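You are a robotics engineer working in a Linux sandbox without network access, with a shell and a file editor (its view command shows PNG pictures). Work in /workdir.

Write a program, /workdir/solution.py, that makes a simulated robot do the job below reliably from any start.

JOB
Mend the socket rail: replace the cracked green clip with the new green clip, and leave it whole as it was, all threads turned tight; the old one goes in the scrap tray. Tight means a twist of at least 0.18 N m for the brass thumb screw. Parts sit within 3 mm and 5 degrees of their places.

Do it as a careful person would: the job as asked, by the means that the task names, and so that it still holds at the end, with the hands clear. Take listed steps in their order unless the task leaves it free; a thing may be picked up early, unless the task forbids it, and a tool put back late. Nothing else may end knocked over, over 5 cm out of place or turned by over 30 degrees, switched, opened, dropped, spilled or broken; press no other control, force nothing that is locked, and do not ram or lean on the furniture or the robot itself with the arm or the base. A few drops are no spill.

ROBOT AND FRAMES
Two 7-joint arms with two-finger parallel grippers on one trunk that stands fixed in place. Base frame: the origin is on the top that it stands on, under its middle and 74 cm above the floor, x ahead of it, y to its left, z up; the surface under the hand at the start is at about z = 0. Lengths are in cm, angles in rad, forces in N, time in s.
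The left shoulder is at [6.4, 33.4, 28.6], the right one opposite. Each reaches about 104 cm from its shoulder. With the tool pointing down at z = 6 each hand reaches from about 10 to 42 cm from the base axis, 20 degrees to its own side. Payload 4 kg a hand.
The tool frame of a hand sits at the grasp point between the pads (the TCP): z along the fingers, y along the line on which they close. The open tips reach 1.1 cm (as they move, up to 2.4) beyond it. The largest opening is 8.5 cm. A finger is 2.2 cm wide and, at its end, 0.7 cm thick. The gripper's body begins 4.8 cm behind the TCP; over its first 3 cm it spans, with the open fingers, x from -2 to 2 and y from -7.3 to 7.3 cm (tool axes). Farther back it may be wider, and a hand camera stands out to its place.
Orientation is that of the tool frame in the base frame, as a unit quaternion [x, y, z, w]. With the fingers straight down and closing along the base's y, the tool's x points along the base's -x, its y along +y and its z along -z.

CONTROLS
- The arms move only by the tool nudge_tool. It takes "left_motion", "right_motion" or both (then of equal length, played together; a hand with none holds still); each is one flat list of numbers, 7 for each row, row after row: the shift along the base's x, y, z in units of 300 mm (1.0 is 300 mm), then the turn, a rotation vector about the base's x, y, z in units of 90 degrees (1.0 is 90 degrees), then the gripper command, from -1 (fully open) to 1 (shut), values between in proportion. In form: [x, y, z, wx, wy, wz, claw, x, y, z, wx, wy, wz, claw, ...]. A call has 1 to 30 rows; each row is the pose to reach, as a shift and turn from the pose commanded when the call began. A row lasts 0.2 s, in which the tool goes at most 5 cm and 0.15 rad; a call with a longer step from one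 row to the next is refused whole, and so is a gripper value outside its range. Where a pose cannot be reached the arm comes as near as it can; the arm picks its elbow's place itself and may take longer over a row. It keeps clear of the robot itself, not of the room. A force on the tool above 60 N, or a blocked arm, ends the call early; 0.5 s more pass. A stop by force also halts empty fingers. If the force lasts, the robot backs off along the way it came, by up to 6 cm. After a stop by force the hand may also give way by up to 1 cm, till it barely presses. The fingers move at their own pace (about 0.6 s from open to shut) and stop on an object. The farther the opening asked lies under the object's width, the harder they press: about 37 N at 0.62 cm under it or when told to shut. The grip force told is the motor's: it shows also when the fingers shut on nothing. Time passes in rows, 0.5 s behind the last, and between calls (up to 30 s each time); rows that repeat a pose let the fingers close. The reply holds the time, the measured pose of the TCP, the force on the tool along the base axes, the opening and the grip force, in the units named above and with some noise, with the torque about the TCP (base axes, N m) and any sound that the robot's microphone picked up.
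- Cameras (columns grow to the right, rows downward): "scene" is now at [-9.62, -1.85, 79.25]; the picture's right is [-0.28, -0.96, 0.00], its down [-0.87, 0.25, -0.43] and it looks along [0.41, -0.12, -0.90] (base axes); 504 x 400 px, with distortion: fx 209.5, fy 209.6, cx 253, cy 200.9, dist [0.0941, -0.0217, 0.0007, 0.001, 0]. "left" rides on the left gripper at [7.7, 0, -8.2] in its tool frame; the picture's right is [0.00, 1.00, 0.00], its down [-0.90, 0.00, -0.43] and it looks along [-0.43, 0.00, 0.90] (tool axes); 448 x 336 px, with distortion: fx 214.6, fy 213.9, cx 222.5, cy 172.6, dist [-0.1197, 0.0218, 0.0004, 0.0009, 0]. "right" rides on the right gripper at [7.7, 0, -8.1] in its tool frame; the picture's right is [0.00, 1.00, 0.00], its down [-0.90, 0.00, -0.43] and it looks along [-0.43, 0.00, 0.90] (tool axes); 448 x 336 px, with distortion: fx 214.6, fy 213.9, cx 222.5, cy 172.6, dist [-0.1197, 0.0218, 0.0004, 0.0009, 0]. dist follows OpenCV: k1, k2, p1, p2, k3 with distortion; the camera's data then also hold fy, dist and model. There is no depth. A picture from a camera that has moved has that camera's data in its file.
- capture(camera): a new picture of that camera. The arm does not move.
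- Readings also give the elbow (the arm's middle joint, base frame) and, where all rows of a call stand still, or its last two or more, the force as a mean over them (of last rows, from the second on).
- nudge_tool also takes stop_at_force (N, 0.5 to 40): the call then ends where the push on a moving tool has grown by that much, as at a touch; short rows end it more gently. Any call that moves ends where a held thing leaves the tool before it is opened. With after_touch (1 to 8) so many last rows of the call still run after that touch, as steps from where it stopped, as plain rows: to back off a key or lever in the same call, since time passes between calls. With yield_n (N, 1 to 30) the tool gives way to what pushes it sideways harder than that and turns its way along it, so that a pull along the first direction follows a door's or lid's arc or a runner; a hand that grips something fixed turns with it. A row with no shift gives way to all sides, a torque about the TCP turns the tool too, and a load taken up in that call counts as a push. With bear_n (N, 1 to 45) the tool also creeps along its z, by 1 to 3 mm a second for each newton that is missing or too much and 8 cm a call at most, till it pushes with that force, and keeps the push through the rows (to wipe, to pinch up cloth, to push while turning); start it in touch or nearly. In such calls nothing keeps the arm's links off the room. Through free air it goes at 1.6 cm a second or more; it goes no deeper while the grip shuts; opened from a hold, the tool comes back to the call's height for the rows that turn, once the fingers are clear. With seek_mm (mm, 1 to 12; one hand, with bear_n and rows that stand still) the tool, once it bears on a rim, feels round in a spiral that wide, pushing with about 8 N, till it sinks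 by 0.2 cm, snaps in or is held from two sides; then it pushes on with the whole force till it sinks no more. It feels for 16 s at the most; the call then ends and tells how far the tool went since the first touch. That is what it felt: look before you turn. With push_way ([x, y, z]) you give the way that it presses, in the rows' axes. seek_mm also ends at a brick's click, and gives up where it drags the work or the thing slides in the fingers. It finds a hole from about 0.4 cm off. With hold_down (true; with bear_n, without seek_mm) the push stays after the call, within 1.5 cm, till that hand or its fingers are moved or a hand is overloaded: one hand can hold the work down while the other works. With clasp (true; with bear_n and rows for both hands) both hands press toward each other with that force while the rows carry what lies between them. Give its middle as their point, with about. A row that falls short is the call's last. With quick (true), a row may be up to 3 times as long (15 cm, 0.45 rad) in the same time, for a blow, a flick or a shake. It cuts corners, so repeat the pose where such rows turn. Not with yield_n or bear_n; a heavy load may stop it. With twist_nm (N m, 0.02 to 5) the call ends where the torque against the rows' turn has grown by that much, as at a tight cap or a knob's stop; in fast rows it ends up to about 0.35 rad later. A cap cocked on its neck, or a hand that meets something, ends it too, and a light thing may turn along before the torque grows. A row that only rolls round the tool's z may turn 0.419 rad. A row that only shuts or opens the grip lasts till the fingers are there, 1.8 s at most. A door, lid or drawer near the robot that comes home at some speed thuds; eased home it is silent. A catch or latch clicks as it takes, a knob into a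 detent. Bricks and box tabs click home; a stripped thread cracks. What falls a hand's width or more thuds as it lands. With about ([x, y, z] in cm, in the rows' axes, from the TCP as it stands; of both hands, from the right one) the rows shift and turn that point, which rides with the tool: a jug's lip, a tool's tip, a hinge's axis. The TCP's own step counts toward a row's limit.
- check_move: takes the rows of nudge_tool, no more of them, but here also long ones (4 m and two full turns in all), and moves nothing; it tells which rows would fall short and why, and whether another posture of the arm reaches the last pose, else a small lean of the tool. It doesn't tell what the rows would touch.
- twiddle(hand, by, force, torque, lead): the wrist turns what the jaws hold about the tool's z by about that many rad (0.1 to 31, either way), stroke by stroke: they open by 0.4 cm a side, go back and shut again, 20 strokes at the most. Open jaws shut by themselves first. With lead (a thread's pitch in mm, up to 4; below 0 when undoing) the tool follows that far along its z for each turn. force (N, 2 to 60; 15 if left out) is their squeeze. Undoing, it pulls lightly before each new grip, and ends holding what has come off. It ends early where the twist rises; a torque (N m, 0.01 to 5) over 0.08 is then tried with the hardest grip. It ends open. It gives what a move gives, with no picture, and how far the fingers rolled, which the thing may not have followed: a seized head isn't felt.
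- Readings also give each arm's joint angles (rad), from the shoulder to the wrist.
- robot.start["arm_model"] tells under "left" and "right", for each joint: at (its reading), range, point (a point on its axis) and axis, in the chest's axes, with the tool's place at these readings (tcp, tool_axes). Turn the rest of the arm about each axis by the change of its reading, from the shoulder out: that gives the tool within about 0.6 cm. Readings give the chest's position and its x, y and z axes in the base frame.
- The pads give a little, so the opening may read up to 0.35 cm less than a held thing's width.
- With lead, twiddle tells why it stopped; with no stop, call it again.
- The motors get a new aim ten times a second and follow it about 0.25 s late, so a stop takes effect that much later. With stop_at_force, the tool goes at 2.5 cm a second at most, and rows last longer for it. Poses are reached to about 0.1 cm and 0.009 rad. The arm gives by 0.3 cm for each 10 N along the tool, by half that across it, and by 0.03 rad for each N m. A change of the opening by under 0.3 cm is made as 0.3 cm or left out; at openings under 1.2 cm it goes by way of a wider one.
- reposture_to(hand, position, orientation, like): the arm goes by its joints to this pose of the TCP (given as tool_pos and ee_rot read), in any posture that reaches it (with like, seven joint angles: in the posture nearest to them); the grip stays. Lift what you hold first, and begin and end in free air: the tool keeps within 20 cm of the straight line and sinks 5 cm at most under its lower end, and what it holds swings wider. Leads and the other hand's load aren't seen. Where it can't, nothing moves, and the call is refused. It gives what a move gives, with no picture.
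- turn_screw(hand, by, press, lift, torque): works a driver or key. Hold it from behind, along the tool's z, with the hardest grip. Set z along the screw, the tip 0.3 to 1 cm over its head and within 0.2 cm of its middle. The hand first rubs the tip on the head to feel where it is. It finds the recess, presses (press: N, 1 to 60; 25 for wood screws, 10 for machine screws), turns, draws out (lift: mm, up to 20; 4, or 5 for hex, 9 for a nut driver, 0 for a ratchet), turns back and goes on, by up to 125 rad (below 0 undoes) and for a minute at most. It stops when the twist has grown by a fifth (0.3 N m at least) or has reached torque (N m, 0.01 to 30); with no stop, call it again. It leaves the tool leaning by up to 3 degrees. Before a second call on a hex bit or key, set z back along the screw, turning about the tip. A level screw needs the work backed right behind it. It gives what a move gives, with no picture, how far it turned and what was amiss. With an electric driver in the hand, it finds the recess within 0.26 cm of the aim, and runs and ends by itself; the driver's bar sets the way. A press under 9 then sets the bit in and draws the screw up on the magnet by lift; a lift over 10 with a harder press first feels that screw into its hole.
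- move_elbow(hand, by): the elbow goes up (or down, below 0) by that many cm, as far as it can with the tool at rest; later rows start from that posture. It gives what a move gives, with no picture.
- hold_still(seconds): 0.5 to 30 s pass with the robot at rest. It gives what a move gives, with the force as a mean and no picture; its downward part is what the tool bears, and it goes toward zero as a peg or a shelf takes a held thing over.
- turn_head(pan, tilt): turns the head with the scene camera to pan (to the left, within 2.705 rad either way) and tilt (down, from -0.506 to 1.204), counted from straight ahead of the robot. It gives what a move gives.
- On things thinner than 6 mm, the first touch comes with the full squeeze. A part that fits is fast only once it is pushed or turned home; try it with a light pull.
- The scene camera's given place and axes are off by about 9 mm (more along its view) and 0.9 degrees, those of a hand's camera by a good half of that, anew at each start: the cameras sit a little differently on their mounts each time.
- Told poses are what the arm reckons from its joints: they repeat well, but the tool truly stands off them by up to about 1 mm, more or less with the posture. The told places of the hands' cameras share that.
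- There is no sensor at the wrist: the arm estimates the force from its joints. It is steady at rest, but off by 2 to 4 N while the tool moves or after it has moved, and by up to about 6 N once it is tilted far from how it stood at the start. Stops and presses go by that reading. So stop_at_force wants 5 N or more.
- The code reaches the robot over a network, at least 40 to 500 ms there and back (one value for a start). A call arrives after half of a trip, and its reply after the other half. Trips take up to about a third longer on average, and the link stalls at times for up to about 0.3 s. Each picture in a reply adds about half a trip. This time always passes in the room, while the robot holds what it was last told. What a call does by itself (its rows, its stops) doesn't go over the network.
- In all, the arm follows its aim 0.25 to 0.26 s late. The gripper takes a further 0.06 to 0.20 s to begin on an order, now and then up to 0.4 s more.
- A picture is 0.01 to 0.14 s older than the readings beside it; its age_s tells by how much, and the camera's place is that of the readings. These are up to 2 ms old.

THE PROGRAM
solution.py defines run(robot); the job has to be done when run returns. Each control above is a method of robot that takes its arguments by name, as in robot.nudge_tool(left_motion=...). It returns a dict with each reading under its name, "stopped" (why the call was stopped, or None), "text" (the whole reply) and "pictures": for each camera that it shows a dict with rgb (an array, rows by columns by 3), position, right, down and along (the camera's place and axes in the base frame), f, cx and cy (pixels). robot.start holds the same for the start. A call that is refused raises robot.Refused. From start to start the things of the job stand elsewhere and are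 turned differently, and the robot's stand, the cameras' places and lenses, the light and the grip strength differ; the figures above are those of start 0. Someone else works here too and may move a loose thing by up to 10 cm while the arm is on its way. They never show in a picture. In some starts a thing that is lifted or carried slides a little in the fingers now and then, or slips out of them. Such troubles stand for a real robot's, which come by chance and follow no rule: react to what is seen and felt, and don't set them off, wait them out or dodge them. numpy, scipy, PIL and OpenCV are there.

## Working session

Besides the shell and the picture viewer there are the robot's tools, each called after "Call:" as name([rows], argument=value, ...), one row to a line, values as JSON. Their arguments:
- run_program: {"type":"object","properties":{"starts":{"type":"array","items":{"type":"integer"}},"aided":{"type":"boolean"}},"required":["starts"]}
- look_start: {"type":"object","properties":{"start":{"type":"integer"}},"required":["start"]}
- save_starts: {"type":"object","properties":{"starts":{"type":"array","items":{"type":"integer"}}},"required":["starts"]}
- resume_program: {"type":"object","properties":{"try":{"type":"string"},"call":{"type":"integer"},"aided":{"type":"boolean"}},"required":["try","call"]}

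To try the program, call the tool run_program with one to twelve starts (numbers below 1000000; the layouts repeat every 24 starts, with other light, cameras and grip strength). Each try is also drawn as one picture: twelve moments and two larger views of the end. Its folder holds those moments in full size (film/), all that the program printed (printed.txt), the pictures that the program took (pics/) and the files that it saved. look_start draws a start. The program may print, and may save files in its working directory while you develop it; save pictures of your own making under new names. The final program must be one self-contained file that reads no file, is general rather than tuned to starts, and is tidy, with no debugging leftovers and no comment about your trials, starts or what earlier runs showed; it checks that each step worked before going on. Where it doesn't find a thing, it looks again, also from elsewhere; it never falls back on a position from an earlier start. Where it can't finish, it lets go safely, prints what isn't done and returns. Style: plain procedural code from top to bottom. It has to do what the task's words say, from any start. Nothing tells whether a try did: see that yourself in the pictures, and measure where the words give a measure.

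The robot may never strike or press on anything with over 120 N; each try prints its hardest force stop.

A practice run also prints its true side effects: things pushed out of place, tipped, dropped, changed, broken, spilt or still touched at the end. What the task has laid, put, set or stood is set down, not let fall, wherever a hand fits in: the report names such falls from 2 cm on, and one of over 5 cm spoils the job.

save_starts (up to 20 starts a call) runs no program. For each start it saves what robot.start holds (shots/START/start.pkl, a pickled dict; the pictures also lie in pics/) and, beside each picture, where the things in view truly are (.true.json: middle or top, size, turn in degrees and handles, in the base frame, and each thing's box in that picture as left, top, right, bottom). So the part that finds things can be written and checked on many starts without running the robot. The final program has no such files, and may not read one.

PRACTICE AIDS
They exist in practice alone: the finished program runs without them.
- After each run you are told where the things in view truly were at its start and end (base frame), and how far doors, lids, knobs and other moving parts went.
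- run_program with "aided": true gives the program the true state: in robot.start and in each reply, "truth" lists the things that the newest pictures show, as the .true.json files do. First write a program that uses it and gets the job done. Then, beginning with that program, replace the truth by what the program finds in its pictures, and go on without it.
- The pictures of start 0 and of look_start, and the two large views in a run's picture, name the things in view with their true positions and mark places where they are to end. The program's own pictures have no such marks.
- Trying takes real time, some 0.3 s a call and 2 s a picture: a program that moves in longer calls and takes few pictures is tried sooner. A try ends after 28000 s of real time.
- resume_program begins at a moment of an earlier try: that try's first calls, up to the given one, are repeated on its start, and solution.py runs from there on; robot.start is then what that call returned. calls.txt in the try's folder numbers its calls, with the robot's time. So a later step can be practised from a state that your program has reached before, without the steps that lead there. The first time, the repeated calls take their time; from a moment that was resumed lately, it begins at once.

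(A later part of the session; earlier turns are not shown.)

```bash
cd /workdir; wc -l src/*; cat src/a_base.py src/b_vision.py
```

```text
  182 src/a_base.py
  226 src/b_vision.py
  232 src/c_motion.py
  293 src/d_handle.py
  258 src/e_job.py
   91 src/z_dev.py
 1282 total
"""Mend the socket rail: swap the cracked green clip for the new one and put all the rest back as it was.

Lengths are in cm and angles in rad. A pose is a 4 x 4 matrix, in the base frame unless said otherwise.
A thing's own frame sits at the middle of its foot; the board's x runs along the rail to its open end.
`w` is what the program knows of the world: the last readings, and where each thing is and what carries it.
"""
from itertools import product
from types import SimpleNamespace

import cv2
import numpy as np
from numpy.linalg import inv, norm
from scipy.ndimage import map_coordinates
from scipy.optimize import least_squares
from scipy.sparse.csgraph import dijkstra
from scipy.spatial import ConvexHull
from scipy.spatial.transform import Rotation


# ---------------------------------------------------------------- geometry

def pose(x=0, y=0, z=0, yaw=0, pitch=0, roll=0):
    """A pose, or an array of poses if any argument is an array."""
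    values = np.stack(np.broadcast_arrays(x, y, z, yaw, pitch, roll), -1)
    flat = values.reshape(-1, 6)
    poses = np.tile(np.eye(4), (len(flat), 1, 1))
    poses[:, :3, :3] = Rotation.from_euler('ZYX', flat[:, 3:]).as_matrix()
    poses[:, :3, 3] = flat[:, :3]
    return poses.reshape(values.shape[:-1] + (4, 4))


def apply(place, points):
    return np.asarray(points, float) @ np.swapaxes(place[..., :3, :3], -1, -2) + place[..., None, :3, 3]


def yaw_of(place):
    return np.arctan2(place[1, 0], place[0, 0])


def lean_of(place):
    return np.arccos(np.clip(place[..., 2, 2], -1, 1))


def apart(a, b):
    """The distance and the angle between poses."""
    cosine = (np.sum(a[..., :3, :3] * b[..., :3, :3], (-1, -2)) - 1) / 2
    return norm(a[..., :3, 3] - b[..., :3, 3], axis=-1), np.arccos(np.clip(cosine, -1, 1))


def near(a, b, distance, angle):
    far, turned = apart(a, b)
    return (far < distance) & (turned < angle)


def grid(*axes):
    return np.array(list(product(*axes)), float)


def box(length, width, height, foot=np.eye(4), skin=0.0):
    """A solid: its middle, its half sizes, its corners, and a skin that the robot keeps out of."""
    half = np.array([length, width, height]) / 2
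    middle = foot @ pose(z=height / 2)
    return SimpleNamespace(middle=middle, half=half, skin=skin, corners=apply(middle, grid(*[(-1, 1)] * 3) * half))


def drum(diameter, height, foot=np.eye(4)):
    solid = box(0, 0, height, foot)
    angle, level = grid(np.arange(24) * np.pi / 12, (0, height)).T
    solid.half[:2] = diameter / 2
    solid.corners = apply(foot, np.c_[np.cos(angle) * diameter / 2, np.sin(angle) * diameter / 2, level])
    return solid


def rod(start, end, radius):
    x, y, z = np.subtract(end, start)
    return box(0, 0, norm([x, y, z]), pose(*start, np.arctan2(y, x), np.arctan2(np.hypot(x, y), z)), radius)


# ---------------------------------------------------------------- the things and the robot

BOARD_TOP = 2.2
RAIL_TOP = 0.9
CLIP_TOP = 1.6
HOLE = 8.5
SEATS = {'red': -16.1, 'white': -12.29, 'yellow': -8.48, 'cracked': -4.67, 'orange': -0.86, 'blue': 2.95, 'stop': 7.4}
SOCKETS = {'red': 1.8, 'white': 1.9, 'yellow': 2.0, 'green': 2.2, 'orange': 2.5, 'blue': 2.7}
CLIPS = ('red', 'white', 'yellow', 'cracked', 'orange', 'blue', 'new')
PARTS = (*CLIPS, 'stop', 'green socket')
TOPS = {'table': 0, 'board': BOARD_TOP, 'tray': 0.4, **dict.fromkeys(CLIPS, CLIP_TOP)}
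ENTRY = 9.7  # where a clip stands just clear of the rail's tip
HANGS = {'stop': 0.6, 'green socket': 1.2}  # how far the screw sinks when its stop is lifted; the stud's length
THREAD = 31  # how far the screw turns in its thread
TIGHT = 0.32  # N m; well over the twist that the job asks for, since the wrist only estimates it
TITLES = {'board': 'board', 'stop': 'end stop', 'screw': 'thumb screw', 'tray': 'scrap tray',
          'green socket': 'green socket', **{name: name + ' clip' for name in CLIPS}}
SHEET = pose(roll=np.radians(64)) @ pose(y=14.85)

# The first solid of a shape is the one that is looked for in pictures; of a socket, that is its dark mouth.
SHAPES = {
    'board': [box(39, 8.4, BOARD_TOP), box(25.1, 2, RAIL_TOP, pose(-5.45, 0, BOARD_TOP)),
              box(1.5, 5, 1.6, pose(-18.75, 0, BOARD_TOP))],
    'hole': [drum(0.66, 0.01)],
    'stop': [box(5, 3.4, CLIP_TOP)],
    'screw': [drum(2.6, 1.6, pose(z=2.8)), drum(1.2, 0.6, pose(z=2.2)), drum(0.6, 2.2)],
    'tray': [box(12.4, 9.4, 0.1, pose(z=2.5), skin=-np.inf)] + [box(13, 0.4, 2.6, pose(y=y), 0.4) for y in (-4.8, 4.8)]
            + [box(0.4, 10, 2.6, pose(x), 0.4) for x in (-6.3, 6.3)],
    'leaflet': [box(42, 29.7, 0.1, SHEET, skin=1.5), box(42, 17, 1, pose(y=8.5), skin=1.5),
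                box(30, 8, 18, pose(y=13), skin=1.5)],
    **{name: [box(3.8, 3.4, CLIP_TOP), drum(0.9, 1.2, pose(z=CLIP_TOP))] for name in CLIPS},
    **{name + ' socket': [drum(size - 0.6, 0.01, pose(z=3.6)), drum(size, 3.6)] for name, size in SOCKETS.items()},
}

HANDS = ('left', 'right')
OTHER = {'left': 'right', 'right': 'left'}
SHOULDER = {'left': np.array([6, 33, 28.57]), 'right': np.array([6, -33, 28.57])}
WRIST_SENSE = {'left': 1, 'right': -1}  # the way the last joint turns about the tool's z
UPPER_ARM, FOREARM, WRIST = 42.08, 31.43, 30.95
WIDE_OPEN = 8.5
SLACK = 1.3  # how much wider than a thing the fingers open
SQUEEZE = 0.9  # how much narrower than a thing they are told to close
DOWN = pose(roll=np.pi)
HOVER = pose(z=-6)  # from a grasp to the pose from which the hand looks before it
HEAD = rod((-16, 0, 74), (-16, 0, 84), 10)
MAST = np.linspace((1.6, 0, 11), (-17, 0, 72), 5)
TRUNK = [drum(9.2, 9), box(19.5, 7, 4, pose(-1.5, 0, 8), skin=0.5)]
TRUNK += [rod(low, high, 2.5) for low, high in zip(MAST, MAST[1:])]
TRUNK += [rod(top * (1, 1, 0), top, 4.8) for top in SHOULDER.values()]
TRUNK += [rod(top - (0, 0, 2), top, 7) for top in SHOULDER.values()]


def where(w, name):
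    if name == 'table':
        return np.eye(4)
    if name in HANDS:
        place = pose(*w.told[name + '_tool_pos'])
        place[:3, :3] = Rotation.from_quat(w.told[name + '_ee_rot']).as_matrix()
        return place
    return where(w, w.on[name]) @ w.at[name]


def note(w, name, place, on=None):
    """Remember where a thing is, and with `on` what carries it from now on."""
    w.on[name] = on or w.on.get(name, 'table')
    w.at[name] = inv(where(w, w.on[name])) @ place


def rides(w, name, carrier):
    return name == carrier or (name in w.on and rides(w, w.on[name], carrier))


def riders(w, carrier):
    return [name for name in w.on if rides(w, name, carrier)]


def on_rail(w, along):
    return where(w, 'board') @ pose(along, 0, BOARD_TOP)


def along_rail(w, name):
    return (inv(where(w, 'board')) @ where(w, name))[0, 3]


def engaged(w, name):
    """Whether the rail holds a clip or the end stop, so that it can only slide."""
    return name in (*CLIPS, 'stop') and w.on.get(name) == 'board' and along_rail(w, name) < 7.9


def corners(w, name):
    return apply(where(w, name), np.vstack([solid.corners for solid in SHAPES[name]]))


def finger_reach(opening):
    """How far the finger tips stand out beyond the TCP."""
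    return np.sqrt(5.715 ** 2 - (opening / 2 - 0.71) ** 2) - 3.645


def arm_solids(w, hand):
    tool, elbow = where(w, hand), w.told[hand + '_elbow']
    wrist, palm, camera, left, right, tips = apply(tool, [(0, 0, -WRIST), (0, 0, -8), (6, 0, -13), (0, -4.5, -5),
                                                          (0, 4.5, -5), (0, 0, -3)])
    return [rod(SHOULDER[hand], elbow, 6.5), rod(elbow, wrist, 6), rod(wrist, palm, 4.6), rod(palm, camera, 4.6),
            rod(left, right, 3.5), rod(palm, tips, 5.5)]


# ---------------------------------------------------------------- seeing

# A hue has four channels, each a mix of the logs of R, G and B, less the table's.
# A colour is a range (low, high, softness) in some of them.
RED, YELLOW, LIGHT, WARM = range(4)
CHANNELS = np.array([(1, -1, 0), (0, 1, -1), (1 / 3, 1 / 3, 1 / 3), (1.1, 0.1, -0.9)], np.float32)
COLOURS = {
    'wood': {RED: (0.12, 1, 0.16), YELLOW: (-0.25, 0.34, 0.2), LIGHT: (-3, 0.4, 0.3)},
    'green': {RED: (-2, -0.18, 0.2), YELLOW: (-0.2, 1.5, 0.2), LIGHT: (-3, 1, 0.3)},
    'blue': {RED: (-2, 0.1, 0.2), YELLOW: (-2.5, -0.2, 0.3), LIGHT: (-3, 1, 0.3)},
    'orange': {RED: (0.25, 2, 0.2), WARM: (0.42, 4, 0.4)},
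    'brass': {RED: (-0.2, 0.62, 0.2), YELLOW: (0.4, 3.5, 0.3), LIGHT: (-3, 1, 0.3)},
    'grey': {RED: (-0.2, 0.4, 0.2), WARM: (-1.2, -0.27, 0.25)},
    'black': {RED: (-0.6, 0.4, 0.3), YELLOW: (-0.6, 0.4, 0.3), LIGHT: (-5, -0.85, 0.7)},
    'shade': {LIGHT: (-5, -1.6, 1)},
    'paper': {RED: (-0.1, 0.1, 0.1), YELLOW: (-0.2, -0.02, 0.09), LIGHT: (-0.7, 1.5, 0.3)},
    'steel': {RED: (-0.16, -0.015, 0.05), YELLOW: (-0.28, 0.02, 0.1), LIGHT: (-1.6, 1.5, 0.3)},
}
COLOUR_OF = {'board': 'wood', 'stop': 'grey', 'screw': 'brass', 'tray': 'steel', 'leaflet': 'paper', 'blue': 'blue',
             'orange': 'orange', 'cracked': 'green', 'new': 'green', 'green socket': 'shade', 'hole': 'shade'}

GLARE = 0.25  # pixels by which the bright surroundings eat into a dark thing

# The outline of a wide open finger and its links as the hand's camera sees it, in the tool frame.
FINGER = [[(-0.88, 4.17, -2.83), (-0.87, 4.17, 0.87), (1.06, 4.14, 0.85), (1.04, 5.03, 0.85), (0.72, 5.13, 0.46)],
          [(0.84, 5.53, -0.3), (0.92, 5.47, -2.26)],
          [(1.45, 5.15, -3.06), (1.45, 5.29, -3.17), (1.46, 5.42, -3.44)],
          [(0.98, 5.95, -3.3), (0.96, 6.59, -3.52)],
          [(1.52, 6.72, -3.67), (1.48, 6.87, -3.71), (1.42, 7.29, -4.07)]]


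def new_view(w, camera, picture):
    eye = pose(*picture['position'])
    eye[:3, :3] = Rotation.from_matrix(np.c_[picture['right'], picture['down'], picture['along']]).as_matrix()
    rgb = np.asarray(picture['rgb'], np.float32)
    hue = np.log(cv2.GaussianBlur(rgb, (0, 0), 0.7) + 6) @ CHANNELS.T
    hue -= np.median(hue[hue[..., LIGHT] >= np.median(hue[..., LIGHT])], 0)
    return SimpleNamespace(camera=camera, eye=eye @ w.trim[camera], rgb=rgb, hue=hue,
                           focal=np.array([picture['f'], picture.get('fy', picture['f'])]),
                           centre=np.array([picture['cx'], picture['cy']]), dist=picture.get('dist', [0] * 5))


def capture(w, camera):
    return new_view(w, camera, w.robot.capture(camera=camera)['pictures'][camera])


def project(view, points):
    local = (points - view.eye[:3, 3]) @ view.eye[:3, :3]
    depth = np.maximum(local[..., 2], 0.5 * np.hypot(local[..., 0], local[..., 1]) + 1e-6)
    x, y = local[..., 0] / depth, local[..., 1] / depth
    k1, k2, p1, p2, k3 = view.dist
    r2 = x * x + y * y
    gain = 1 + r2 * (k1 + r2 * (k2 + r2 * k3)) + 2 * (p1 * y + p2 * x)
    return np.stack([x * gain + p2 * r2, y * gain + p1 * r2], -1) * view.focal + view.centre


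def sample(image, pixels, outside=0.0):
    return map_coordinates(image, [pixels[..., 1], pixels[..., 0]], order=1, cval=outside)


def tint(view, colour):
    """For each pixel, from 0 to 1, how much it has that colour."""
    inside = [np.minimum(view.hue[..., channel] - low, high - view.hue[..., channel]) / softness
              for channel, (low, high, softness) in COLOURS[colour].items()]
    return np.clip(np.min(inside, 0) + 0.5, 0, 1)


def paint(view, clouds, grow=0):
    """The pixels that the convex hulls of these clouds of points cover."""
    mask = np.zeros(view.rgb.shape[:2], np.float32)
    for points in clouds:
        ahead = points[(points - view.eye[:3, 3]) @ view.eye[:3, 2] > 0.5]
        if len(ahead) > 2:
            cv2.fillConvexPoly(mask, cv2.convexHull(np.round(project(view, ahead)).astype(np.int32)), 1)
    return cv2.dilate(mask, np.ones((2 * grow + 1,) * 2))


def clouds_of(name, place):
    return [apply(place, solid.corners) for solid in SHAPES[name]]


def hidden(w, view, name):
    """The pixels that tell nothing about a thing, because the robot or other things fill them."""
    solids = TRUNK + [solid for hand in HANDS if hand != view.camera for solid in arm_solids(w, hand)]
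    ball = grid(*[(-1, -0.4, 0.4, 1)] * 3)
    ball *= 0.85 / norm(ball, axis=1)[:, None]
    clouds = [(solid.corners[:, None] + solid.skin * ball).reshape(-1, 3) for solid in solids]
    if view.camera in HANDS:
        y = w.told[view.camera + '_gripper_width'] / 2
        z = finger_reach(2 * y)
        pad = np.vstack([grid((-1.1, 1.1), (y, y + 0.8), (z, z - 5)), grid((-0.7, 0.7), [y + 1.4], (z - 1, z - 5))])
        links = np.vstack([grid((-1.9, 1.9), (y - 0.1, y + 3), [z - 4.2]), grid((-1.9, 1.9), (0.6, 7), [-7.5])])
        palm = grid((-2.8, 2.8), (0, 4), (-5.2, -7.5))
        clouds += [apply(where(w, view.camera), part * (1, side, 1))
                   for part in (pad, links, palm) for side in (-1, 1)]
    for other in set(w.on) - {'board', 'hole'}:
        if not rides(w, name, other) and (name, other) != ('cracked', 'tray'):
            clouds += clouds_of(other, where(w, other))
    return paint(view, clouds, grow=3)


def spot(w, view, name, around, spread):
    """Coarse search: the pose within `spread` of `around` at which a thing best covers its colour, or None."""
    solid = SHAPES[name][0]
    margin = np.clip(solid.half[1] / 3, 0.7, 1.0)
    ring = grid(*[np.linspace(-1, 1, 9)] * 2, [0])
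    ring = ring[abs(ring).max(1) == 1]
    colour = cv2.morphologyEx(tint(view, COLOUR_OF[name]), cv2.MORPH_CLOSE, np.ones((5, 5)))
    evidence = (colour - 0.5) * (1 - hidden(w, view, name))

    def along_ring(size):
        return sample(evidence, project(view, apply(places @ solid.middle, ring * size)))

    steps = np.arange(-spread, spread, 1.5 * margin)
    seeds = grid(steps, steps)
    seeds = seeds[norm(seeds, axis=1) < spread] + around[:2, 3]
    places = pose(*seeds.T, around[2, 3])
    filled = np.maximum(along_ring(0.6 * solid.half[1]), 0).mean(1)
    order = np.argsort(along_ring(1.4 * solid.half[0]).mean(1) / 2 - filled)
    seeds = seeds[order[filled[order] > 0.12][:1500]]
    if len(seeds) == 0:
        return None
    turn = 1.5 * margin / solid.half[0]
    yaws = yaw_of(around) + np.arange(-np.pi / 2, np.pi / 2, turn)
    guesses = np.c_[np.repeat(seeds, len(yaws), 0), np.tile(yaws, len(seeds))]
    for scale in (0.7, 0.5, 0.3, 0.15, 0):
        places = pose(guesses[:, 0], guesses[:, 1], around[2, 3], guesses[:, 2])
        score = np.mean(along_ring(solid.half - margin) - along_ring(solid.half + margin), 1)
        best = np.argsort(-score)[:12]
        guesses = (guesses[best, None] + grid(*[(-1, 0, 1)] * 3) * scale * (margin, margin, turn)).reshape(-1, 3)
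    return places[best[0]] if score[best[0]] > 0.27 else None


def trace(line, step):
    """Points along a polyline, each with a second point just ahead of it."""
    run = np.r_[0, np.cumsum(norm(np.diff(line, axis=0), axis=1))]
    at = np.arange(step / 2, run[-1] - 0.02, step)[:, None] + (0, 0.01)
    return np.stack([np.interp(at, run, axis) for axis in np.transpose(line)], -1)


def outline(w, view, name, place):
    """The silhouette of a thing at a pose, anticlockwise in the picture, in the thing's own frame."""
    solid = SHAPES[name][0]
    rays = apply(place, solid.corners) - view.eye[:3, 3]
    ring = ConvexHull(rays[:, :2] / -rays[:, 2:]).vertices
    points = trace(solid.corners[np.r_[ring, ring[0]]], 0.07 * np.sqrt(solid.half[0]))
    if name in CLIPS and engaged(w, name):
        points[(abs(points[:, 0, 1]) < 1) & (points[:, 0, 2] < RAIL_TOP), :, 2] = RAIL_TOP
    if name == 'board':  # its short ends count fourfold, since they alone tell where it is lengthwise
        points = np.repeat(points, 1 + 3 * np.isclose(abs(points[:, 0, 0]), solid.half[0]), 0)
    return points


def edges(view, colour, blind, points, radius):
    """Where the colour ends, within `radius` pixels of each traced point: pixels, normals, in view, found."""
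    pixels = project(view, points)
    along = pixels[:, 1] - pixels[:, 0]
    normals = np.c_[-along[:, 1], along[:, 0]] / (norm(along, axis=1)[:, None] + 1e-9)
    steps = np.arange(-radius - 3, radius + 3.01, 0.25)
    strips = pixels[:, :1] + normals[:, None] * steps[:, None]
    share = sample(colour, strips)
    rgb = np.stack([sample(view.rgb[..., k], strips) for k in range(3)], -1)
    covered = sample(blind, strips, 1) > 0
    fall = (share[:, :-20] - share[:, 20:]) * ~covered[:, 10:-10]
    slope = norm(rgb[:, 14:-6] - rgb[:, 6:-14], axis=2)
    peak = np.argmax(fall ** 5 * slope, 1)
    window = abs(np.arange(fall.shape[1]) - peak[:, None]) <= 8
    peak = np.argmax(slope * window, 1)
    weight = slope ** 4 * (abs(np.arange(fall.shape[1]) - peak[:, None]) <= 4) + 1e-9
    offset = weight @ steps[10:-10] / weight.sum(1) + GLARE
    found = np.max(fall * window, 1) > 0.3
    return pixels[:, 0] + normals * offset[:, None], normals, ~covered[:, len(steps) // 2], found


def align(view, colour, blind, trace_at, guess, axes, doubt, radii):
    """Fit an outline to the picture. `doubt` is how far the pose may be off, as pose() values in `axes`.

    Gives the pose, and the share of the outline in view that lies on an edge.
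    """
    free = np.flatnonzero(doubt)
    scales = np.diag(doubt)[free]
    relative = inv(axes) @ guess
    shift = np.zeros(len(free))

    def placed(values):
        return axes @ pose(*(values @ scales)) @ relative

    def misfit(values):
        return np.sum((project(view, apply(placed(values), points[:, 0])) - pixels) * normals, 1)

    for radius in radii:
        points = trace_at(placed(shift))
        pixels, normals, shown, found = edges(view, colour, blind, apply(placed(shift), points), radius)
        shift = least_squares(lambda values: np.r_[misfit(values)[found & shown], np.tile(values, 9) * 0.2], shift,
                              loss='cauchy', f_scale=radius / 3, max_nfev=12).x
    matched = found & shown & (abs(misfit(shift)) < 1.5)
    return placed(shift), matched.sum() / max(shown.sum(), 20, len(shown) / 5)


def fit(w, view, name, guess, doubt=0.5):
    """Fine search: the pose of a resting thing near `guess`, and from 0 to 1 how well the picture bears it out."""
    half, blind = SHAPES[name][0].half, hidden(w, view, name)
    freedom = np.array((1, 0.3, 0, 0, 0, 0) if engaged(w, name) else (1, 1, 0, 0.5 / half[0], 0, 0))
    if name == 'board':
        ends = apply(guess, grid((-1, 1), np.linspace(-1, 1, 9), (0, 2)) * half)
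        freedom[0] = np.sum(sample(blind, project(view, ends), 1) == 0) > 3
    first = np.clip(round(1.5 * doubt * view.focal[0] / norm(guess[:3, 3] - view.eye[:3, 3])), 4, 30)
    return align(view, tint(view, COLOUR_OF[name]), blind, lambda at: outline(w, view, name, at), guess,
                 pose(*guess[:3, 3], yaw_of(guess)), doubt * freedom, (first, first // 2 + 1, 3, 2))


def calibrate(w, hand, views):
    """Find how a hand's camera really sits from the outline of the open fingers, which all its views share."""
    view = SimpleNamespace(**vars(views[-1]))
    view.rgb = np.mean([each.rgb for each in views], 0)
    view.hue = np.mean([each.hue for each in views], 0)
    lines = [np.array(line)[::-side] * (1, side, 1) for line in FINGER for side in (1, -1)]
    points = np.vstack([trace(line, 0.04)[2:-2] for line in lines])
    tool, black = where(w, hand), tint(view, 'black')
    seen, support = align(view, black, 0 * black, lambda at: points, tool, view.eye,
                          (0.4, 0.4, 0.6, 0.01, 0.01, 0.01), (24, 18, 12, 8, 4, 2, 2))
    if support > 0.85:
        w.trim[hand] = inv(view.eye) @ tool @ inv(seen) @ view.eye
    return support > 0.85
```

```bash
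cd /workdir; cat src/c_motion.py src/d_handle.py
```

```text
# ---------------------------------------------------------------- moving

def to_arm(hand, tools):
    """Tool poses as their arm sees them: the wrist's bearing and distance, the TCP's height, pitch, lean and roll."""
    x, y, _ = (tools[:, :3, 3] - WRIST * tools[:, :3, 2] - SHOULDER[hand]).T
    angles = Rotation.from_matrix((pose(yaw=-np.arctan2(y, x)) @ tools @ DOWN)[:, :3, :3]).as_euler('YXZ')
    return np.c_[np.arctan2(y, x), np.hypot(x, y), tools[:, 2, 3], angles]


def from_arm(hand, values):
    tools = pose(z=values[:, 2], yaw=values[:, 0])
    wrist = SHOULDER[hand][:2] + values[:, 1:2] * tools[:, :2, 0]
    tools[:, :3, :3] = tools[:, :3, :3] @ Rotation.from_euler('YXZ', values[:, 3:]).as_matrix() @ DOWN[:3, :3]
    tools[:, :2, 3] = wrist + WRIST * tools[:, :2, 2]
    return tools


def stretch(hand, tools):
    return norm(tools[:, :3, 3] - WRIST * tools[:, :3, 2] - SHOULDER[hand], axis=1)


def elbow_for(hand, tools):
    """Where the elbow is at these tool poses when it stands as high as it can."""
    x, y, z = (tools[:, :3, 3] - WRIST * tools[:, :3, 2] - SHOULDER[hand]).T
    span = stretch(hand, tools)
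    rise = np.arccos(np.clip((UPPER_ARM ** 2 + span ** 2 - FOREARM ** 2) / (2 * UPPER_ARM * span), -1, 1))
    return SHOULDER[hand] + UPPER_ARM * pose(yaw=np.arctan2(y, x), pitch=-rise - np.arcsin(z / span))[:, :3, 0]


def way_to(w, hand, tools):
    """How much work it is to get the hand to these poses, the other hand's making way included."""
    change = to_arm(hand, tools) - to_arm(hand, where(w, hand)[None])
    return abs(change) @ (0.2, 0.005, 0.005, 0.2, 0.2, 0.2) + (0 if w.parked[OTHER[hand]] else 0.7)


def room_around(w, points, fixed, ignore=None):
    """The distance from points to the nearest of the fixed solids and the things, save what `ignore` carries."""
    solids = [(solid.middle, solid) for solid in fixed]
    for name in w.on:
        if not rides(w, name, ignore):
            place = where(w, name)
            solids += [(place @ solid.middle, solid) for solid in SHAPES[name]]
    flat = np.ascontiguousarray(points.reshape(-1, 3).T)
    room = np.full(flat.shape[1], np.inf)
    for middle, solid in solids:
        beyond = np.maximum(abs(middle[:3, :3].T @ (flat - middle[:3, 3:])) - solid.half[:, None], 0)
        room = np.minimum(room, np.sqrt((beyond * beyond).sum(0)) - solid.skin)
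    return room.reshape(points.shape[:-1])


def hand_balls(opening):
    """The hand as balls in the tool frame: x, y, z, radius."""
    y, z = opening / 2, finger_reach(opening)
    side = np.array([(0.8, y + 0.35, z - 0.3, 0.35), (-0.8, y + 0.35, z - 0.3, 0.35), (0, y + 0.7, z - 1.6, 0.8),
                     (0, y + 0.7, z - 3, 0.9), (1.2, y + 0.6, z - 4.7, 0.9), (-1.2, y + 0.6, z - 4.7, 0.9),
                     (0, y + 2, z - 5.6, 1.4), (0, 5.2, -8, 1.8), (5.5, 2.5, -17, 3)])
    middle = [(0, 0, -10.5, 4.3), (0, 0, -15, 4.6), (0, 0, -20, 4.6), (0, 0, -25, 4.8), (7.7, 0, -9.5, 2.5),
              (6, 0, -12.5, 2.5)]
    return np.vstack([side, side * (1, -1, 1, 1), middle])


def load_balls(w, hand):
    """What the hand holds, as balls in the tool frame."""
    lattice = grid((-1, 0, 1), (-1, 0, 1), (-1, 1))
    points = [point for name in riders(w, hand) for solid in SHAPES[name]
              for point in apply(inv(where(w, hand)) @ where(w, name) @ solid.middle, lattice * solid.half)]
    return np.c_[np.reshape(points, (-1, 3)), np.zeros(len(points))]


def clearance(w, hand, tools, balls, ignore=None, alone=False):
    """For each tool pose, the room round the arm and the hand's balls; below 0 where it collides or can't reach."""
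    shoulder, span = SHOULDER[hand], stretch(hand, tools)
    bearing, _, _, _, lean, roll = to_arm(hand, tools).T
    wrist, elbow = tools[:, :3, 3] - WRIST * tools[:, :3, 2], elbow_for(hand, tools)
    elbow_ahead = np.sum((elbow - shoulder) * pose(yaw=bearing)[:, :3, 0], 1)
    result = np.min([3 * (span - 24.6), 3 * (72.9 - span), 30 * (2.85 - abs(bearing)), elbow_ahead - 1,
                     30 * (2.85 - abs(roll) - abs(lean)), np.sum((wrist - elbow) * tools[:, :3, 2], 1) + 12], 0)
    able = result > -8
    wrist, elbow, along = wrist[able, None], elbow[able, None], np.linspace(0, 1, 6)[:, None]
    points = np.concatenate([apply(tools[able], balls[:, :3]), wrist + along * (elbow - wrist),
                             elbow + along[1:4] * (shoulder - elbow)], 1)
    radii = np.r_[balls[:, 3], [6] * 9]
    fixed = TRUNK + [HEAD] + ([] if alone else arm_solids(w, OTHER[hand]))
    room = np.min([room_around(w, points, fixed, ignore or hand),
                   points[..., 2], (w.wall_offsets - points[..., :2] @ w.wall_normals.T).min(2)], 0)
    result[able] = np.minimum(result[able], (room - radii).min(1))
    return result


def follow(w, hand, tools, opening=None, **options):
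    """Send the tool through poses, one a row. False if the arm was stopped or fell short."""
    if opening is not None:
        w.jaws[hand] = opening
    for first in range(0, len(tools), 20):
        start, part = where(w, hand), np.asarray(tools)[first:first + 20]
        turns = Rotation.from_matrix(part[:, :3, :3] @ start[:3, :3].T).as_rotvec()
        rows = np.c_[(part[:, :3, 3] - start[:3, 3]) / 30, turns / (np.pi / 2),
                     np.full(len(part), 1 - 2 * w.jaws[hand] / WIDE_OPEN)]
        w.told = w.robot.nudge_tool(**{hand + '_motion': np.vstack([rows, rows[-1]]).ravel().tolist()}, **options)
        if w.told['stopped'] or not near(where(w, hand), part[-1], 0.6, 0.05):
            return False
    return True


def line(start, goal, step):
    distance, angle = apart(start, goal)
    share = np.linspace(0, 1, int(max(distance / step, angle / 0.12)) + 2)[1:, None]
    turn = Rotation.from_matrix(goal[:3, :3] @ start[:3, :3].T).as_rotvec()
    tools = pose(*(start[:3, 3] + share * (goal[:3, 3] - start[:3, 3])).T)
    tools[:, :3, :3] = Rotation.from_rotvec(share * turn).as_matrix() @ start[:3, :3]
    return tools


def glide(w, hand, goal, step=2.0, **options):
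    return follow(w, hand, line(where(w, hand), goal, step), **options)


def set_jaws(w, hand, opening):
    if opening != w.jaws[hand]:
        follow(w, hand, [where(w, hand)] * 3, opening)


def raise_elbow(w, hand):
    """The elbow swings out as the tool rolls; bring it back up to where the ways are planned for."""
    sag = elbow_for(hand, where(w, hand)[None])[0] - w.told[hand + '_elbow']
    if norm(sag) > 8:
        w.told = w.robot.move_elbow(hand=hand, by=sag[2])


def sweep(hand, keys, step):
    """Tool poses along the legs between key poses, which are given as the arm sees them, with a halt at each."""
    legs = [keys[:1]]
    for a, b in zip(keys, keys[1:]):
        rough = from_arm(hand, np.linspace(a, b, 6))
        distance, angle = apart(rough[1:], rough[:-1])
        count = 5 * max(distance.max() / step, angle.max() / min(0.13, 0.08 * step))
        if count > 0.02:
            legs += [np.linspace(a, b, int(count) + 2)[1:], [b]]
    return from_arm(hand, np.vstack(legs + [keys[-1]]))


def route(w, hand, start, goal, opening):
    """Key poses of a short and low free way from start to goal, or None. Legs are checked only as they are needed."""
    ends = np.array([start, goal])
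    a, b = to_arm(hand, ends)
    balls = np.vstack([hand_balls(opening), load_balls(w, hand)])
    margin, height_cost = (1.0, 0.3) if riders(w, hand) else (1.5, 0.01)
    room = clearance(w, hand, ends, balls)
    if room[1] < -0.1:
        return None

    def free(tools):
        gone = norm(tools[:, None, :2, 3] - ends[:, :2, 3], axis=2)
        wanted = (np.minimum(room / 2, room - 0.05) + gone * margin / 8).min(1)
        return clearance(w, hand, tools, balls) >= np.minimum(wanted, margin)

    chance = np.random.default_rng(0)
    keys = a + chance.random((500, 6)) * (b - a) + chance.normal(size=(500, 6)) * (0.25, 9, 0, 0.15, 0.1, 0.6)
    keys = np.r_[[a, b] * 11, keys * (1, 1, 0, 1, 1, 1)]
    lifts = np.resize(np.repeat((0, 1.2, 2.4, 4, 6, 8, 11, 15, 20, 26, 34), 2), len(keys))
    keys[:, 2] = np.maximum(keys[:, 2], min(a[2], b[2]) + lifts)
    keys = keys[free(from_arm(hand, keys)) & (keys[:, 1] > 15) & (abs(keys[:, 5]) < np.pi)]
    heights = keys[:, 2] - keys[:, 2].min()
    costs = norm((keys[:, None] - keys) * (40, 1, 1, 30, 30, 10), axis=2)
    costs = 5 + costs * (1 + height_cost * np.maximum(heights[:, None], heights))
    for _ in range(700):
        towards_goal = dijkstra(costs.T.copy(), indices=1, return_predecessors=True)[1]
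        path = [0]
        while towards_goal[path[-1]] >= 0:
            path.append(towards_goal[path[-1]])
        blocked = [leg for leg in zip(path, path[1:]) if not free(sweep(hand, keys[[*leg]], 1.2)).all()]
        if not blocked:
            return keys[path] if len(path) > 1 else None
        for leg in blocked:
            costs[leg] = np.inf
            costs[[*leg]] += 1
    return None


def travel(w, hand, goal, opening=None):
    """Take the hand, and what it holds, round everything to a pose. False if it didn't get there."""
    opening = opening or w.jaws[hand]
    if opening < w.jaws[hand] and where(w, hand)[2, 3] > 12:
        set_jaws(w, hand, opening)
    keys = route(w, hand, where(w, hand), goal, w.told[hand + '_gripper_width'])
    w.parked[hand] = False
    if keys is None:
        return False
    tools = sweep(hand, keys, 2.0 if riders(w, hand) else 4.0)
    for part in np.array_split(tools, len(tools) // 9 + 1):
        if not follow(w, hand, part):
            return False
        raise_elbow(w, hand)
    set_jaws(w, hand, opening)
    return True


def park(w, hand):
    """Take a hand as far out of the other's way as the room allows."""
    if w.parked[hand]:
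        return
    tools = from_arm(hand, grid(np.arange(-1.5, 1.6, 0.25), (26, 36), (16, 32), [0], [0], [0]))
    work = np.vstack([corners(w, name)[:, :2] for name in ('board', 'tray', 'new') if name in w.on])
    swept = np.linspace(work, SHOULDER[OTHER[hand]][:2], 8).reshape(-1, 2)
    away = norm(tools[:, None, :2, 3] - swept, axis=2).min(1)
    room = clearance(w, hand, tools, hand_balls(WIDE_OPEN))
    merit = np.minimum(away, 32) / 4 + np.minimum(room, 3) / 4 - way_to(w, hand, tools)
    if not any(room[k] > 0.6 and travel(w, hand, tools[k]) for k in np.argsort(-merit)):
        raise RuntimeError(f'the {hand} hand finds no way to a resting place')
    w.parked[hand] = True


def visit(w, point, distance, hands=HANDS, skip=0):
    """Bring a hand's camera over a point on the table. Gives the hand, or None if no hand can look there."""
    yaw, pitch = grid(np.arange(12) * np.pi / 6, (-0.5, -0.25, 0, 0.25, 0.5, 0.75)).T
    tools = pose(*point[:2], 2, yaw, -pitch) @ DOWN @ pose(z=-distance)
    eyes = apply(tools, [(7.7, 0, -8.2)])
    sight = eyes + np.linspace(0, 0.85, 12)[:, None] * ((*point[:2], 2) - eyes)
    open_sight = np.minimum(room_around(w, sight, TRUNK).min(1), 3)
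    options = []
    for hand in hands:
        room = np.clip(clearance(w, hand, tools, hand_balls(WIDE_OPEN), alone=True) - 0.6, 0, 4)
        cramped = np.maximum(32 - stretch(hand, tools), 0) / 8
        cost = way_to(w, hand, tools) + abs(pitch - 0.25) + cramped - open_sight - room / 2
        options += [(cost[k], hand, k) for k in np.flatnonzero(room)]
    for _, hand, k in sorted(options)[skip:skip + 4]:
        park(w, OTHER[hand])
        if travel(w, hand, tools[k], WIDE_OPEN):
            return hand
    return None


# ---------------------------------------------------------------- keeping track of things

def ground(w, name, place):
    """What a loose part rests on at this place."""
    for clip in ('cracked', 'new') if name == 'green socket' else ():
        if norm((where(w, clip) - place)[:2, 3]) < 0.8:
            return clip
    for below in ('board', 'tray'):
        if below in w.on and all(abs(inv(where(w, below)) @ place)[:2, 3] < SHAPES[below][0].half[:2]):
            return below
    return 'table'


def landmark(w, name):
    """What to look at in order to find a thing: for a socket on a clip, that clip."""
    return w.on[name] if w.on[name] in CLIPS else name


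def resting(w, place, on):
    return pose(*place[:2, 3], where(w, on)[2, 3] + TOPS[on], yaw_of(place))


def see(w, view, name, spread=0):
    """Update where a thing is from a view: close to where it was, or else within `spread`. False if it isn't seen."""
    around, on = where(w, name if name in w.on else 'board'), None
    place, support = fit(w, view, name, around) if name in w.on else (None, 0)
    if spread and support < 0.8:
        to_beat = support + 0.1
        for level in (0, BOARD_TOP) if name in PARTS else [around[2, 3]]:
            guess = spot(w, view, name, pose(*around[:2, 3], level, yaw_of(around)), spread)
            for turn in () if guess is None else (0, np.pi / 2) if name in CLIPS else (0,):
                below = ground(w, name, guess) if name in PARTS else None
                found, match = fit(w, view, name, (resting(w, guess, below) if below else guess) @ pose(yaw=turn), 0.8)
                if match > max(support, to_beat):
                    place, support, on = found, match, below
    if support < (0.4 if name in ('leaflet', 'cracked', 'tray') else 0.55):
        return False
    if place[:3, 0] @ around[:3, 0] < 0 and name != 'leaflet':
        place = place @ pose(yaw=np.pi)
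    note(w, name, place, on)
    return True


def pin(w, view, mark):
    """A dark hole is a sharper landmark than an outline: if it shows well, shift what carries it to fit it."""
    place, support = fit(w, view, mark, where(w, mark))
    if support > 0.75:
        note(w, w.on[mark], pose(*(place - where(w, mark))[:3, 3]) @ where(w, w.on[mark]))


def look(w, hand, name):
    """Look with a hand's camera for the board and for a thing. False if the thing isn't seen."""
    view = capture(w, hand)
    if see(w, view, 'board'):
        pin(w, view, 'hole')
    elif rides(w, name, 'board'):
        return False
    if name == 'board':
        return True
    seen = see(w, view, name, 0 if engaged(w, name) or name == 'tray' else 14)
    if seen and w.on['green socket'] == name and not engaged(w, name):
        pin(w, view, 'green socket')
    return seen


def search(w, name):
    """Look for a thing from more and more places until a hand's camera has seen it from close by; gives that view."""
    last = where(w, name if name in w.on else 'board')[:2, 3]
    behind_arms = [top[:2] * 1.45 for top in SHOULDER.values()]
    ring = [last + 22 * np.array([np.cos(angle), np.sin(angle)]) for angle in np.arange(6) * np.pi / 3]
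    points = [last] * (name in w.on) + sorted(behind_arms, key=lambda point: norm(point - last))[:1] + ring
    for skip, point in product((0, 5), points):
        hand = visit(w, point, 20, skip=skip)
        if not any(see(w, capture(w, camera), name, 70) for camera in (hand, 'scene') if camera):
            continue
        hand = visit(w, where(w, name)[:2, 3], 12 if name in CLIPS else 18, skip=skip)
        if hand:
            view = capture(w, hand)
            if name != 'board' and rides(w, name, 'board'):
                see(w, view, 'board')
            if see(w, view, name, 12):
                return view
    raise RuntimeError(f'the {TITLES[name]} is nowhere to be seen')


# ---------------------------------------------------------------- handling things

def grasps(name):
    """Ways to hold a thing: tool poses in its frame, its width between the fingers, and how awkward each way is."""
    if name == 'screw':
        yaws, pitches, tips = np.arange(12) * np.pi / 6, [0], 2.8
    elif name == 'green socket':
        yaws, pitches, tips = np.arange(8) * np.pi / 4, (0, 0.2, 0.4), 1.5
    else:
        yaws, pitches, tips = np.arange(4) * np.pi / 2, np.arange(-4, 6) * 0.15, 0.55
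    yaw, pitch = grid(yaws, pitches).T
    half = SHAPES[name][0].half
    widths = 2 * np.where(abs(np.cos(yaw)) > 0.7, half[1], half[0])
    height = tips + 0.6 * np.cos(pitch) + 0.8 * abs(np.sin(pitch))
    tools = pose(0, 0, height, yaw, -pitch) @ DOWN @ pose(z=0.6 - finger_reach(widths))
    return tools, widths, 3 * abs(pitch) + (pitch < 0) + (widths > 2 * half[1]) * (6 if name == 'stop' else 1)


def effort(w, name, places):
    """How awkward it is to hold a thing at each of the places: hands x grasps x places, infinite where impossible."""
    tools, widths, awkward = grasps(name)
    spins = pose(yaw=np.arange(0, 2 * np.pi, 0.4 if name == 'screw' else 7))
    costs = np.full((2, len(tools), len(places)), np.inf)
    for (h, hand), width in product(enumerate(HANDS), set(widths)):
        at = (np.asarray(places)[None] @ tools[widths == width, None]).reshape(-1, 4, 4)
        balls, span = np.vstack(hand_balls(width + SLACK) @ spins), stretch(hand, at)
        fingers, body = (np.minimum(*(clearance(w, hand, each, balls[part], name, True) for each in (at, at @ HOVER)))
                         for part in (balls[:, 3] < 1, balls[:, 3] >= 1))
        cost = np.maximum([5 * (0.3 - fingers), 1.5 - body, (30 - span) / 8, (span - 70) / 6], 0).sum(0)
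        costs[h, widths == width] = np.where(np.minimum(fingers, body) < 0, np.inf, cost).reshape(-1, len(places))
    return costs + awkward[:, None] / 2


def free_places(w, name, point):
    """Places on the table round a point, in line with the board, that leave room for a thing and the fingers."""
    board = where(w, 'board')
    places = board @ pose(*grid(np.arange(-45, 46, 3), np.r_[-44.7:-8:3, 8.7:30:3]).T)
    feet = [corners(w, each) for each in ('board', 'tray', 'leaflet', 'new')] + [solid.corners for solid in TRUNK]
    feet = np.vstack(feet)
    sides = ConvexHull(feet[feet[:, 2] < 0.5, :2]).equations
    on_table = (places[:, :2, 3] @ sides[:, :2].T + sides[:, 2]).max(1) < 0
    places = places[on_table & (room_around(w, places[:, :3, 3] + (0, 0, 1), TRUNK, name) > 4.4)]
    distance = norm(places[:, :2, 3] - point[:2], axis=1)
    return places[np.argsort(distance)[:50]], np.sort(distance)[:50]


def can_carry(w, hand, name, grasp, width, goal):
    held = SimpleNamespace(**vars(w) | {'on': w.on | {name: hand}, 'at': w.at | {name: inv(grasp)}})
    return route(held, hand, above(w, name, where(w, name)) @ grasp, above(w, name, goal) @ grasp, width) is not None


def above(w, name, place):
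    """Where a carried thing is just clear of a place."""
    return pose(z=1.1 + HANGS.get(name, 0) + 2.6 * (ground(w, name, place) == 'tray')) @ place


def approach(w, name, goals, extra=0.0, sliding=False):
    """Put open fingers round a thing, in a grasp that also suits one of the goals (all of them, for sliding).

    Gives the grip: its hand, grasp and width, the goal's number, and what the thing is on. None if no grasp serves.
    """
    tools, widths, _ = grasps(name)
    setbacks, only_hidden = np.zeros((2, len(tools), 1)), False
    if sliding:
        setbacks[:, widths > widths.min()] = np.inf
    for _ in range(14):
        place, mark = where(w, name), landmark(w, name)
        costs = effort(w, name, np.r_[[place], goals()])
        there = costs[..., 1:].max(2, keepdims=True) if sliding else costs[..., 1:] + extra
        costs = costs[..., :1] + there + setbacks + [way_to(w, hand, place @ tools)[:, None] for hand in HANDS]
        h, g, goal = np.unravel_index(costs.argmin(), costs.shape)
        if costs[h, g, goal] == np.inf:
            return None
        hand, grasp = HANDS[h], tools[g]
        park(w, OTHER[hand])
        if name != 'screw' and not sliding and not can_carry(w, hand, name, grasp, widths[g], goals()[goal]):
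            setbacks[h, g] += 3
        elif not travel(w, hand, place @ grasp @ HOVER, widths[g] + SLACK):
            setbacks[h, g] += 10
        elif not look(w, hand, mark) and not only_hidden:
            setbacks[h, g] += 1
            search(w, 'board')
            if not engaged(w, mark):
                search(w, mark)
            only_hidden = near(where(w, name), place, 0.8, 0.15)
        elif near(where(w, name), place, 0.8, 0.15):
            target = where(w, name) @ grasp
            if glide(w, hand, target @ HOVER) and glide(w, hand, target, 0.5, stop_at_force=9):
                return SimpleNamespace(name=name, hand=hand, grasp=grasp, width=widths[g], goal=goal, on=w.on[name])
            setbacks[h, g] += 2
            glide(w, hand, target @ HOVER)
    raise RuntimeError(f'the fingers do not get round the {TITLES[name]}')


def settle(w, hand, target):
    """Take out what is left of the tool's error."""
    return near(where(w, hand), target, 0.08, 0.01) or glide(w, hand, target)


def holding(w, grip):
    return abs(w.told[grip.hand + '_gripper_width'] - grip.width) < 0.35 and w.told[grip.hand + '_grip_force'] > 8


def take(w, name, goals, extra=0.0, sliding=False):
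    """Grip a thing as approach() chooses. Gives the grip, or None."""
    for _ in range(4):
        grip = approach(w, name, goals, extra, sliding)
        if grip is None:
            return None
        set_jaws(w, grip.hand, grip.width - SQUEEZE)
        if holding(w, grip):
            note(w, name, where(w, grip.hand) @ inv(grip.grasp), grip.hand)
            return grip
        withdraw(w, grip.hand, max(grip.width, w.told[grip.hand + '_gripper_width']))
        see(w, search(w, 'board'), name, 20)
    raise RuntimeError(f'the {TITLES[name]} cannot be gripped')


def withdraw(w, hand, width):
    set_jaws(w, hand, min(width + SLACK, WIDE_OPEN))
    glide(w, hand, where(w, hand) @ HOVER, 1.5)


def release(w, grip, on):
    """Let go of a thing that now rests on `on`, and back off."""
    note(w, grip.name, resting(w, where(w, grip.name), on), on)
    if grip.name == 'stop':
        note(w, 'screw', where(w, 'stop') @ pose(HOLE - SEATS['stop']))
    withdraw(w, grip.hand, grip.width)


def lower(w, grip, place):
    """Lower the held thing until it rests on a place; a socket feels about for its stud. False if it stays high."""
    shifts, leeway = [(0, 0)], 1.2
    if grip.name == 'green socket':
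        shifts, leeway = [(0, 0), (0.35, 0), (-0.35, 0), (0, 0.35), (0, -0.35), (0.7, 0), (-0.7, 0)], 0.8
    for x, y in shifts:
        aim = place @ pose(*apply(pose(yaw=yaw_of(grip.grasp)), [(x, y, 0)])[0])
        settle(w, grip.hand, above(w, grip.name, aim) @ grip.grasp)
        glide(w, grip.hand, aim @ grip.grasp, 0.25, stop_at_force=7)
        if near(where(w, grip.name), aim, leeway, 0.05):
            return True
        glide(w, grip.hand, above(w, grip.name, aim) @ grip.grasp, 0.5)
    return False


def set_down(w, grip, on, goal):
    """Carry the held thing to its goal on `on` and let go. Failing that, put it back, or find it if it has fallen."""
    hand, name, origin = grip.hand, grip.name, where(w, grip.name)

    def bring_over(place):
        return holding(w, grip) and travel(w, hand, above(w, name, place) @ grip.grasp) and holding(w, grip)

    glide(w, hand, above(w, name, origin) @ grip.grasp, 0.5)
    if name == 'stop':
        note(w, 'screw', where(w, 'stop') @ pose(HOLE - SEATS['stop'], 0, -HANGS['stop']))
    for _ in range(3):
        place = goal()
        if bring_over(place) and (on == 'table' or look(w, hand, on)) and near(goal(), place, 0.8, 0.15):
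            if lower(w, grip, goal()) and holding(w, grip):
                release(w, grip, on)
                return look(w, hand, landmark(w, name)) and w.on[name] == on
    if bring_over(origin) and lower(w, grip, origin):
        release(w, grip, grip.on)
        search(w, 'board' if on == 'table' else on)
    elif holding(w, grip):
        raise RuntimeError(f'the {TITLES[name]} cannot be set down')
    else:
        release(w, grip, ground(w, name, where(w, name)))
        search(w, landmark(w, name))
    return False


def carry(w, name, on, goals, extra=0.0):
    """Lift a thing and set it down on `on` at the handiest of the goals, by way of the table if need be."""
    for _ in range(8):
        support, targets = on, goals
        grip = take(w, name, goals, extra)
        if grip is None:
            relays, distance = free_places(w, name, (where(w, name) + goals()[0])[:3, 3] / 2)
            onward = (effort(w, name, relays) + (effort(w, name, goals()) + extra).min(2, keepdims=True)).min((0, 1))
            support, targets = 'table', lambda: relays
            grip = take(w, name, targets, onward + distance / 20)
        if grip is None:
            break
        if set_down(w, grip, support, lambda: targets()[grip.goal]) and targets is goals:
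            return grip.hand
    raise RuntimeError(f'the {TITLES[name]} cannot be brought to its place')


def slide(w, name, along):
    """Slide a clip along the rail's line, and check that the board has not simply come along."""
    for _ in range(4):
        grip = take(w, name, lambda: on_rail(w, np.linspace(along_rail(w, name), along, 6)), sliding=True)
        if grip is None:
            break
        start, end = on_rail(w, np.array([along_rail(w, name), along])) @ grip.grasp
        follow(w, grip.hand, np.r_[line(where(w, grip.hand), start, 0.3), line(start, end, 0.5)], stop_at_force=12)
        left_at = resting(w, where(w, name), 'board')
        release(w, grip, 'board')
        if not look(w, grip.hand, name):
            search(w, 'board')
            note(w, name, left_at)
        if near(where(w, name), on_rail(w, along), 0.4, 0.1):
            return
    raise RuntimeError(f'the {TITLES[name]} does not slide to its place')
```

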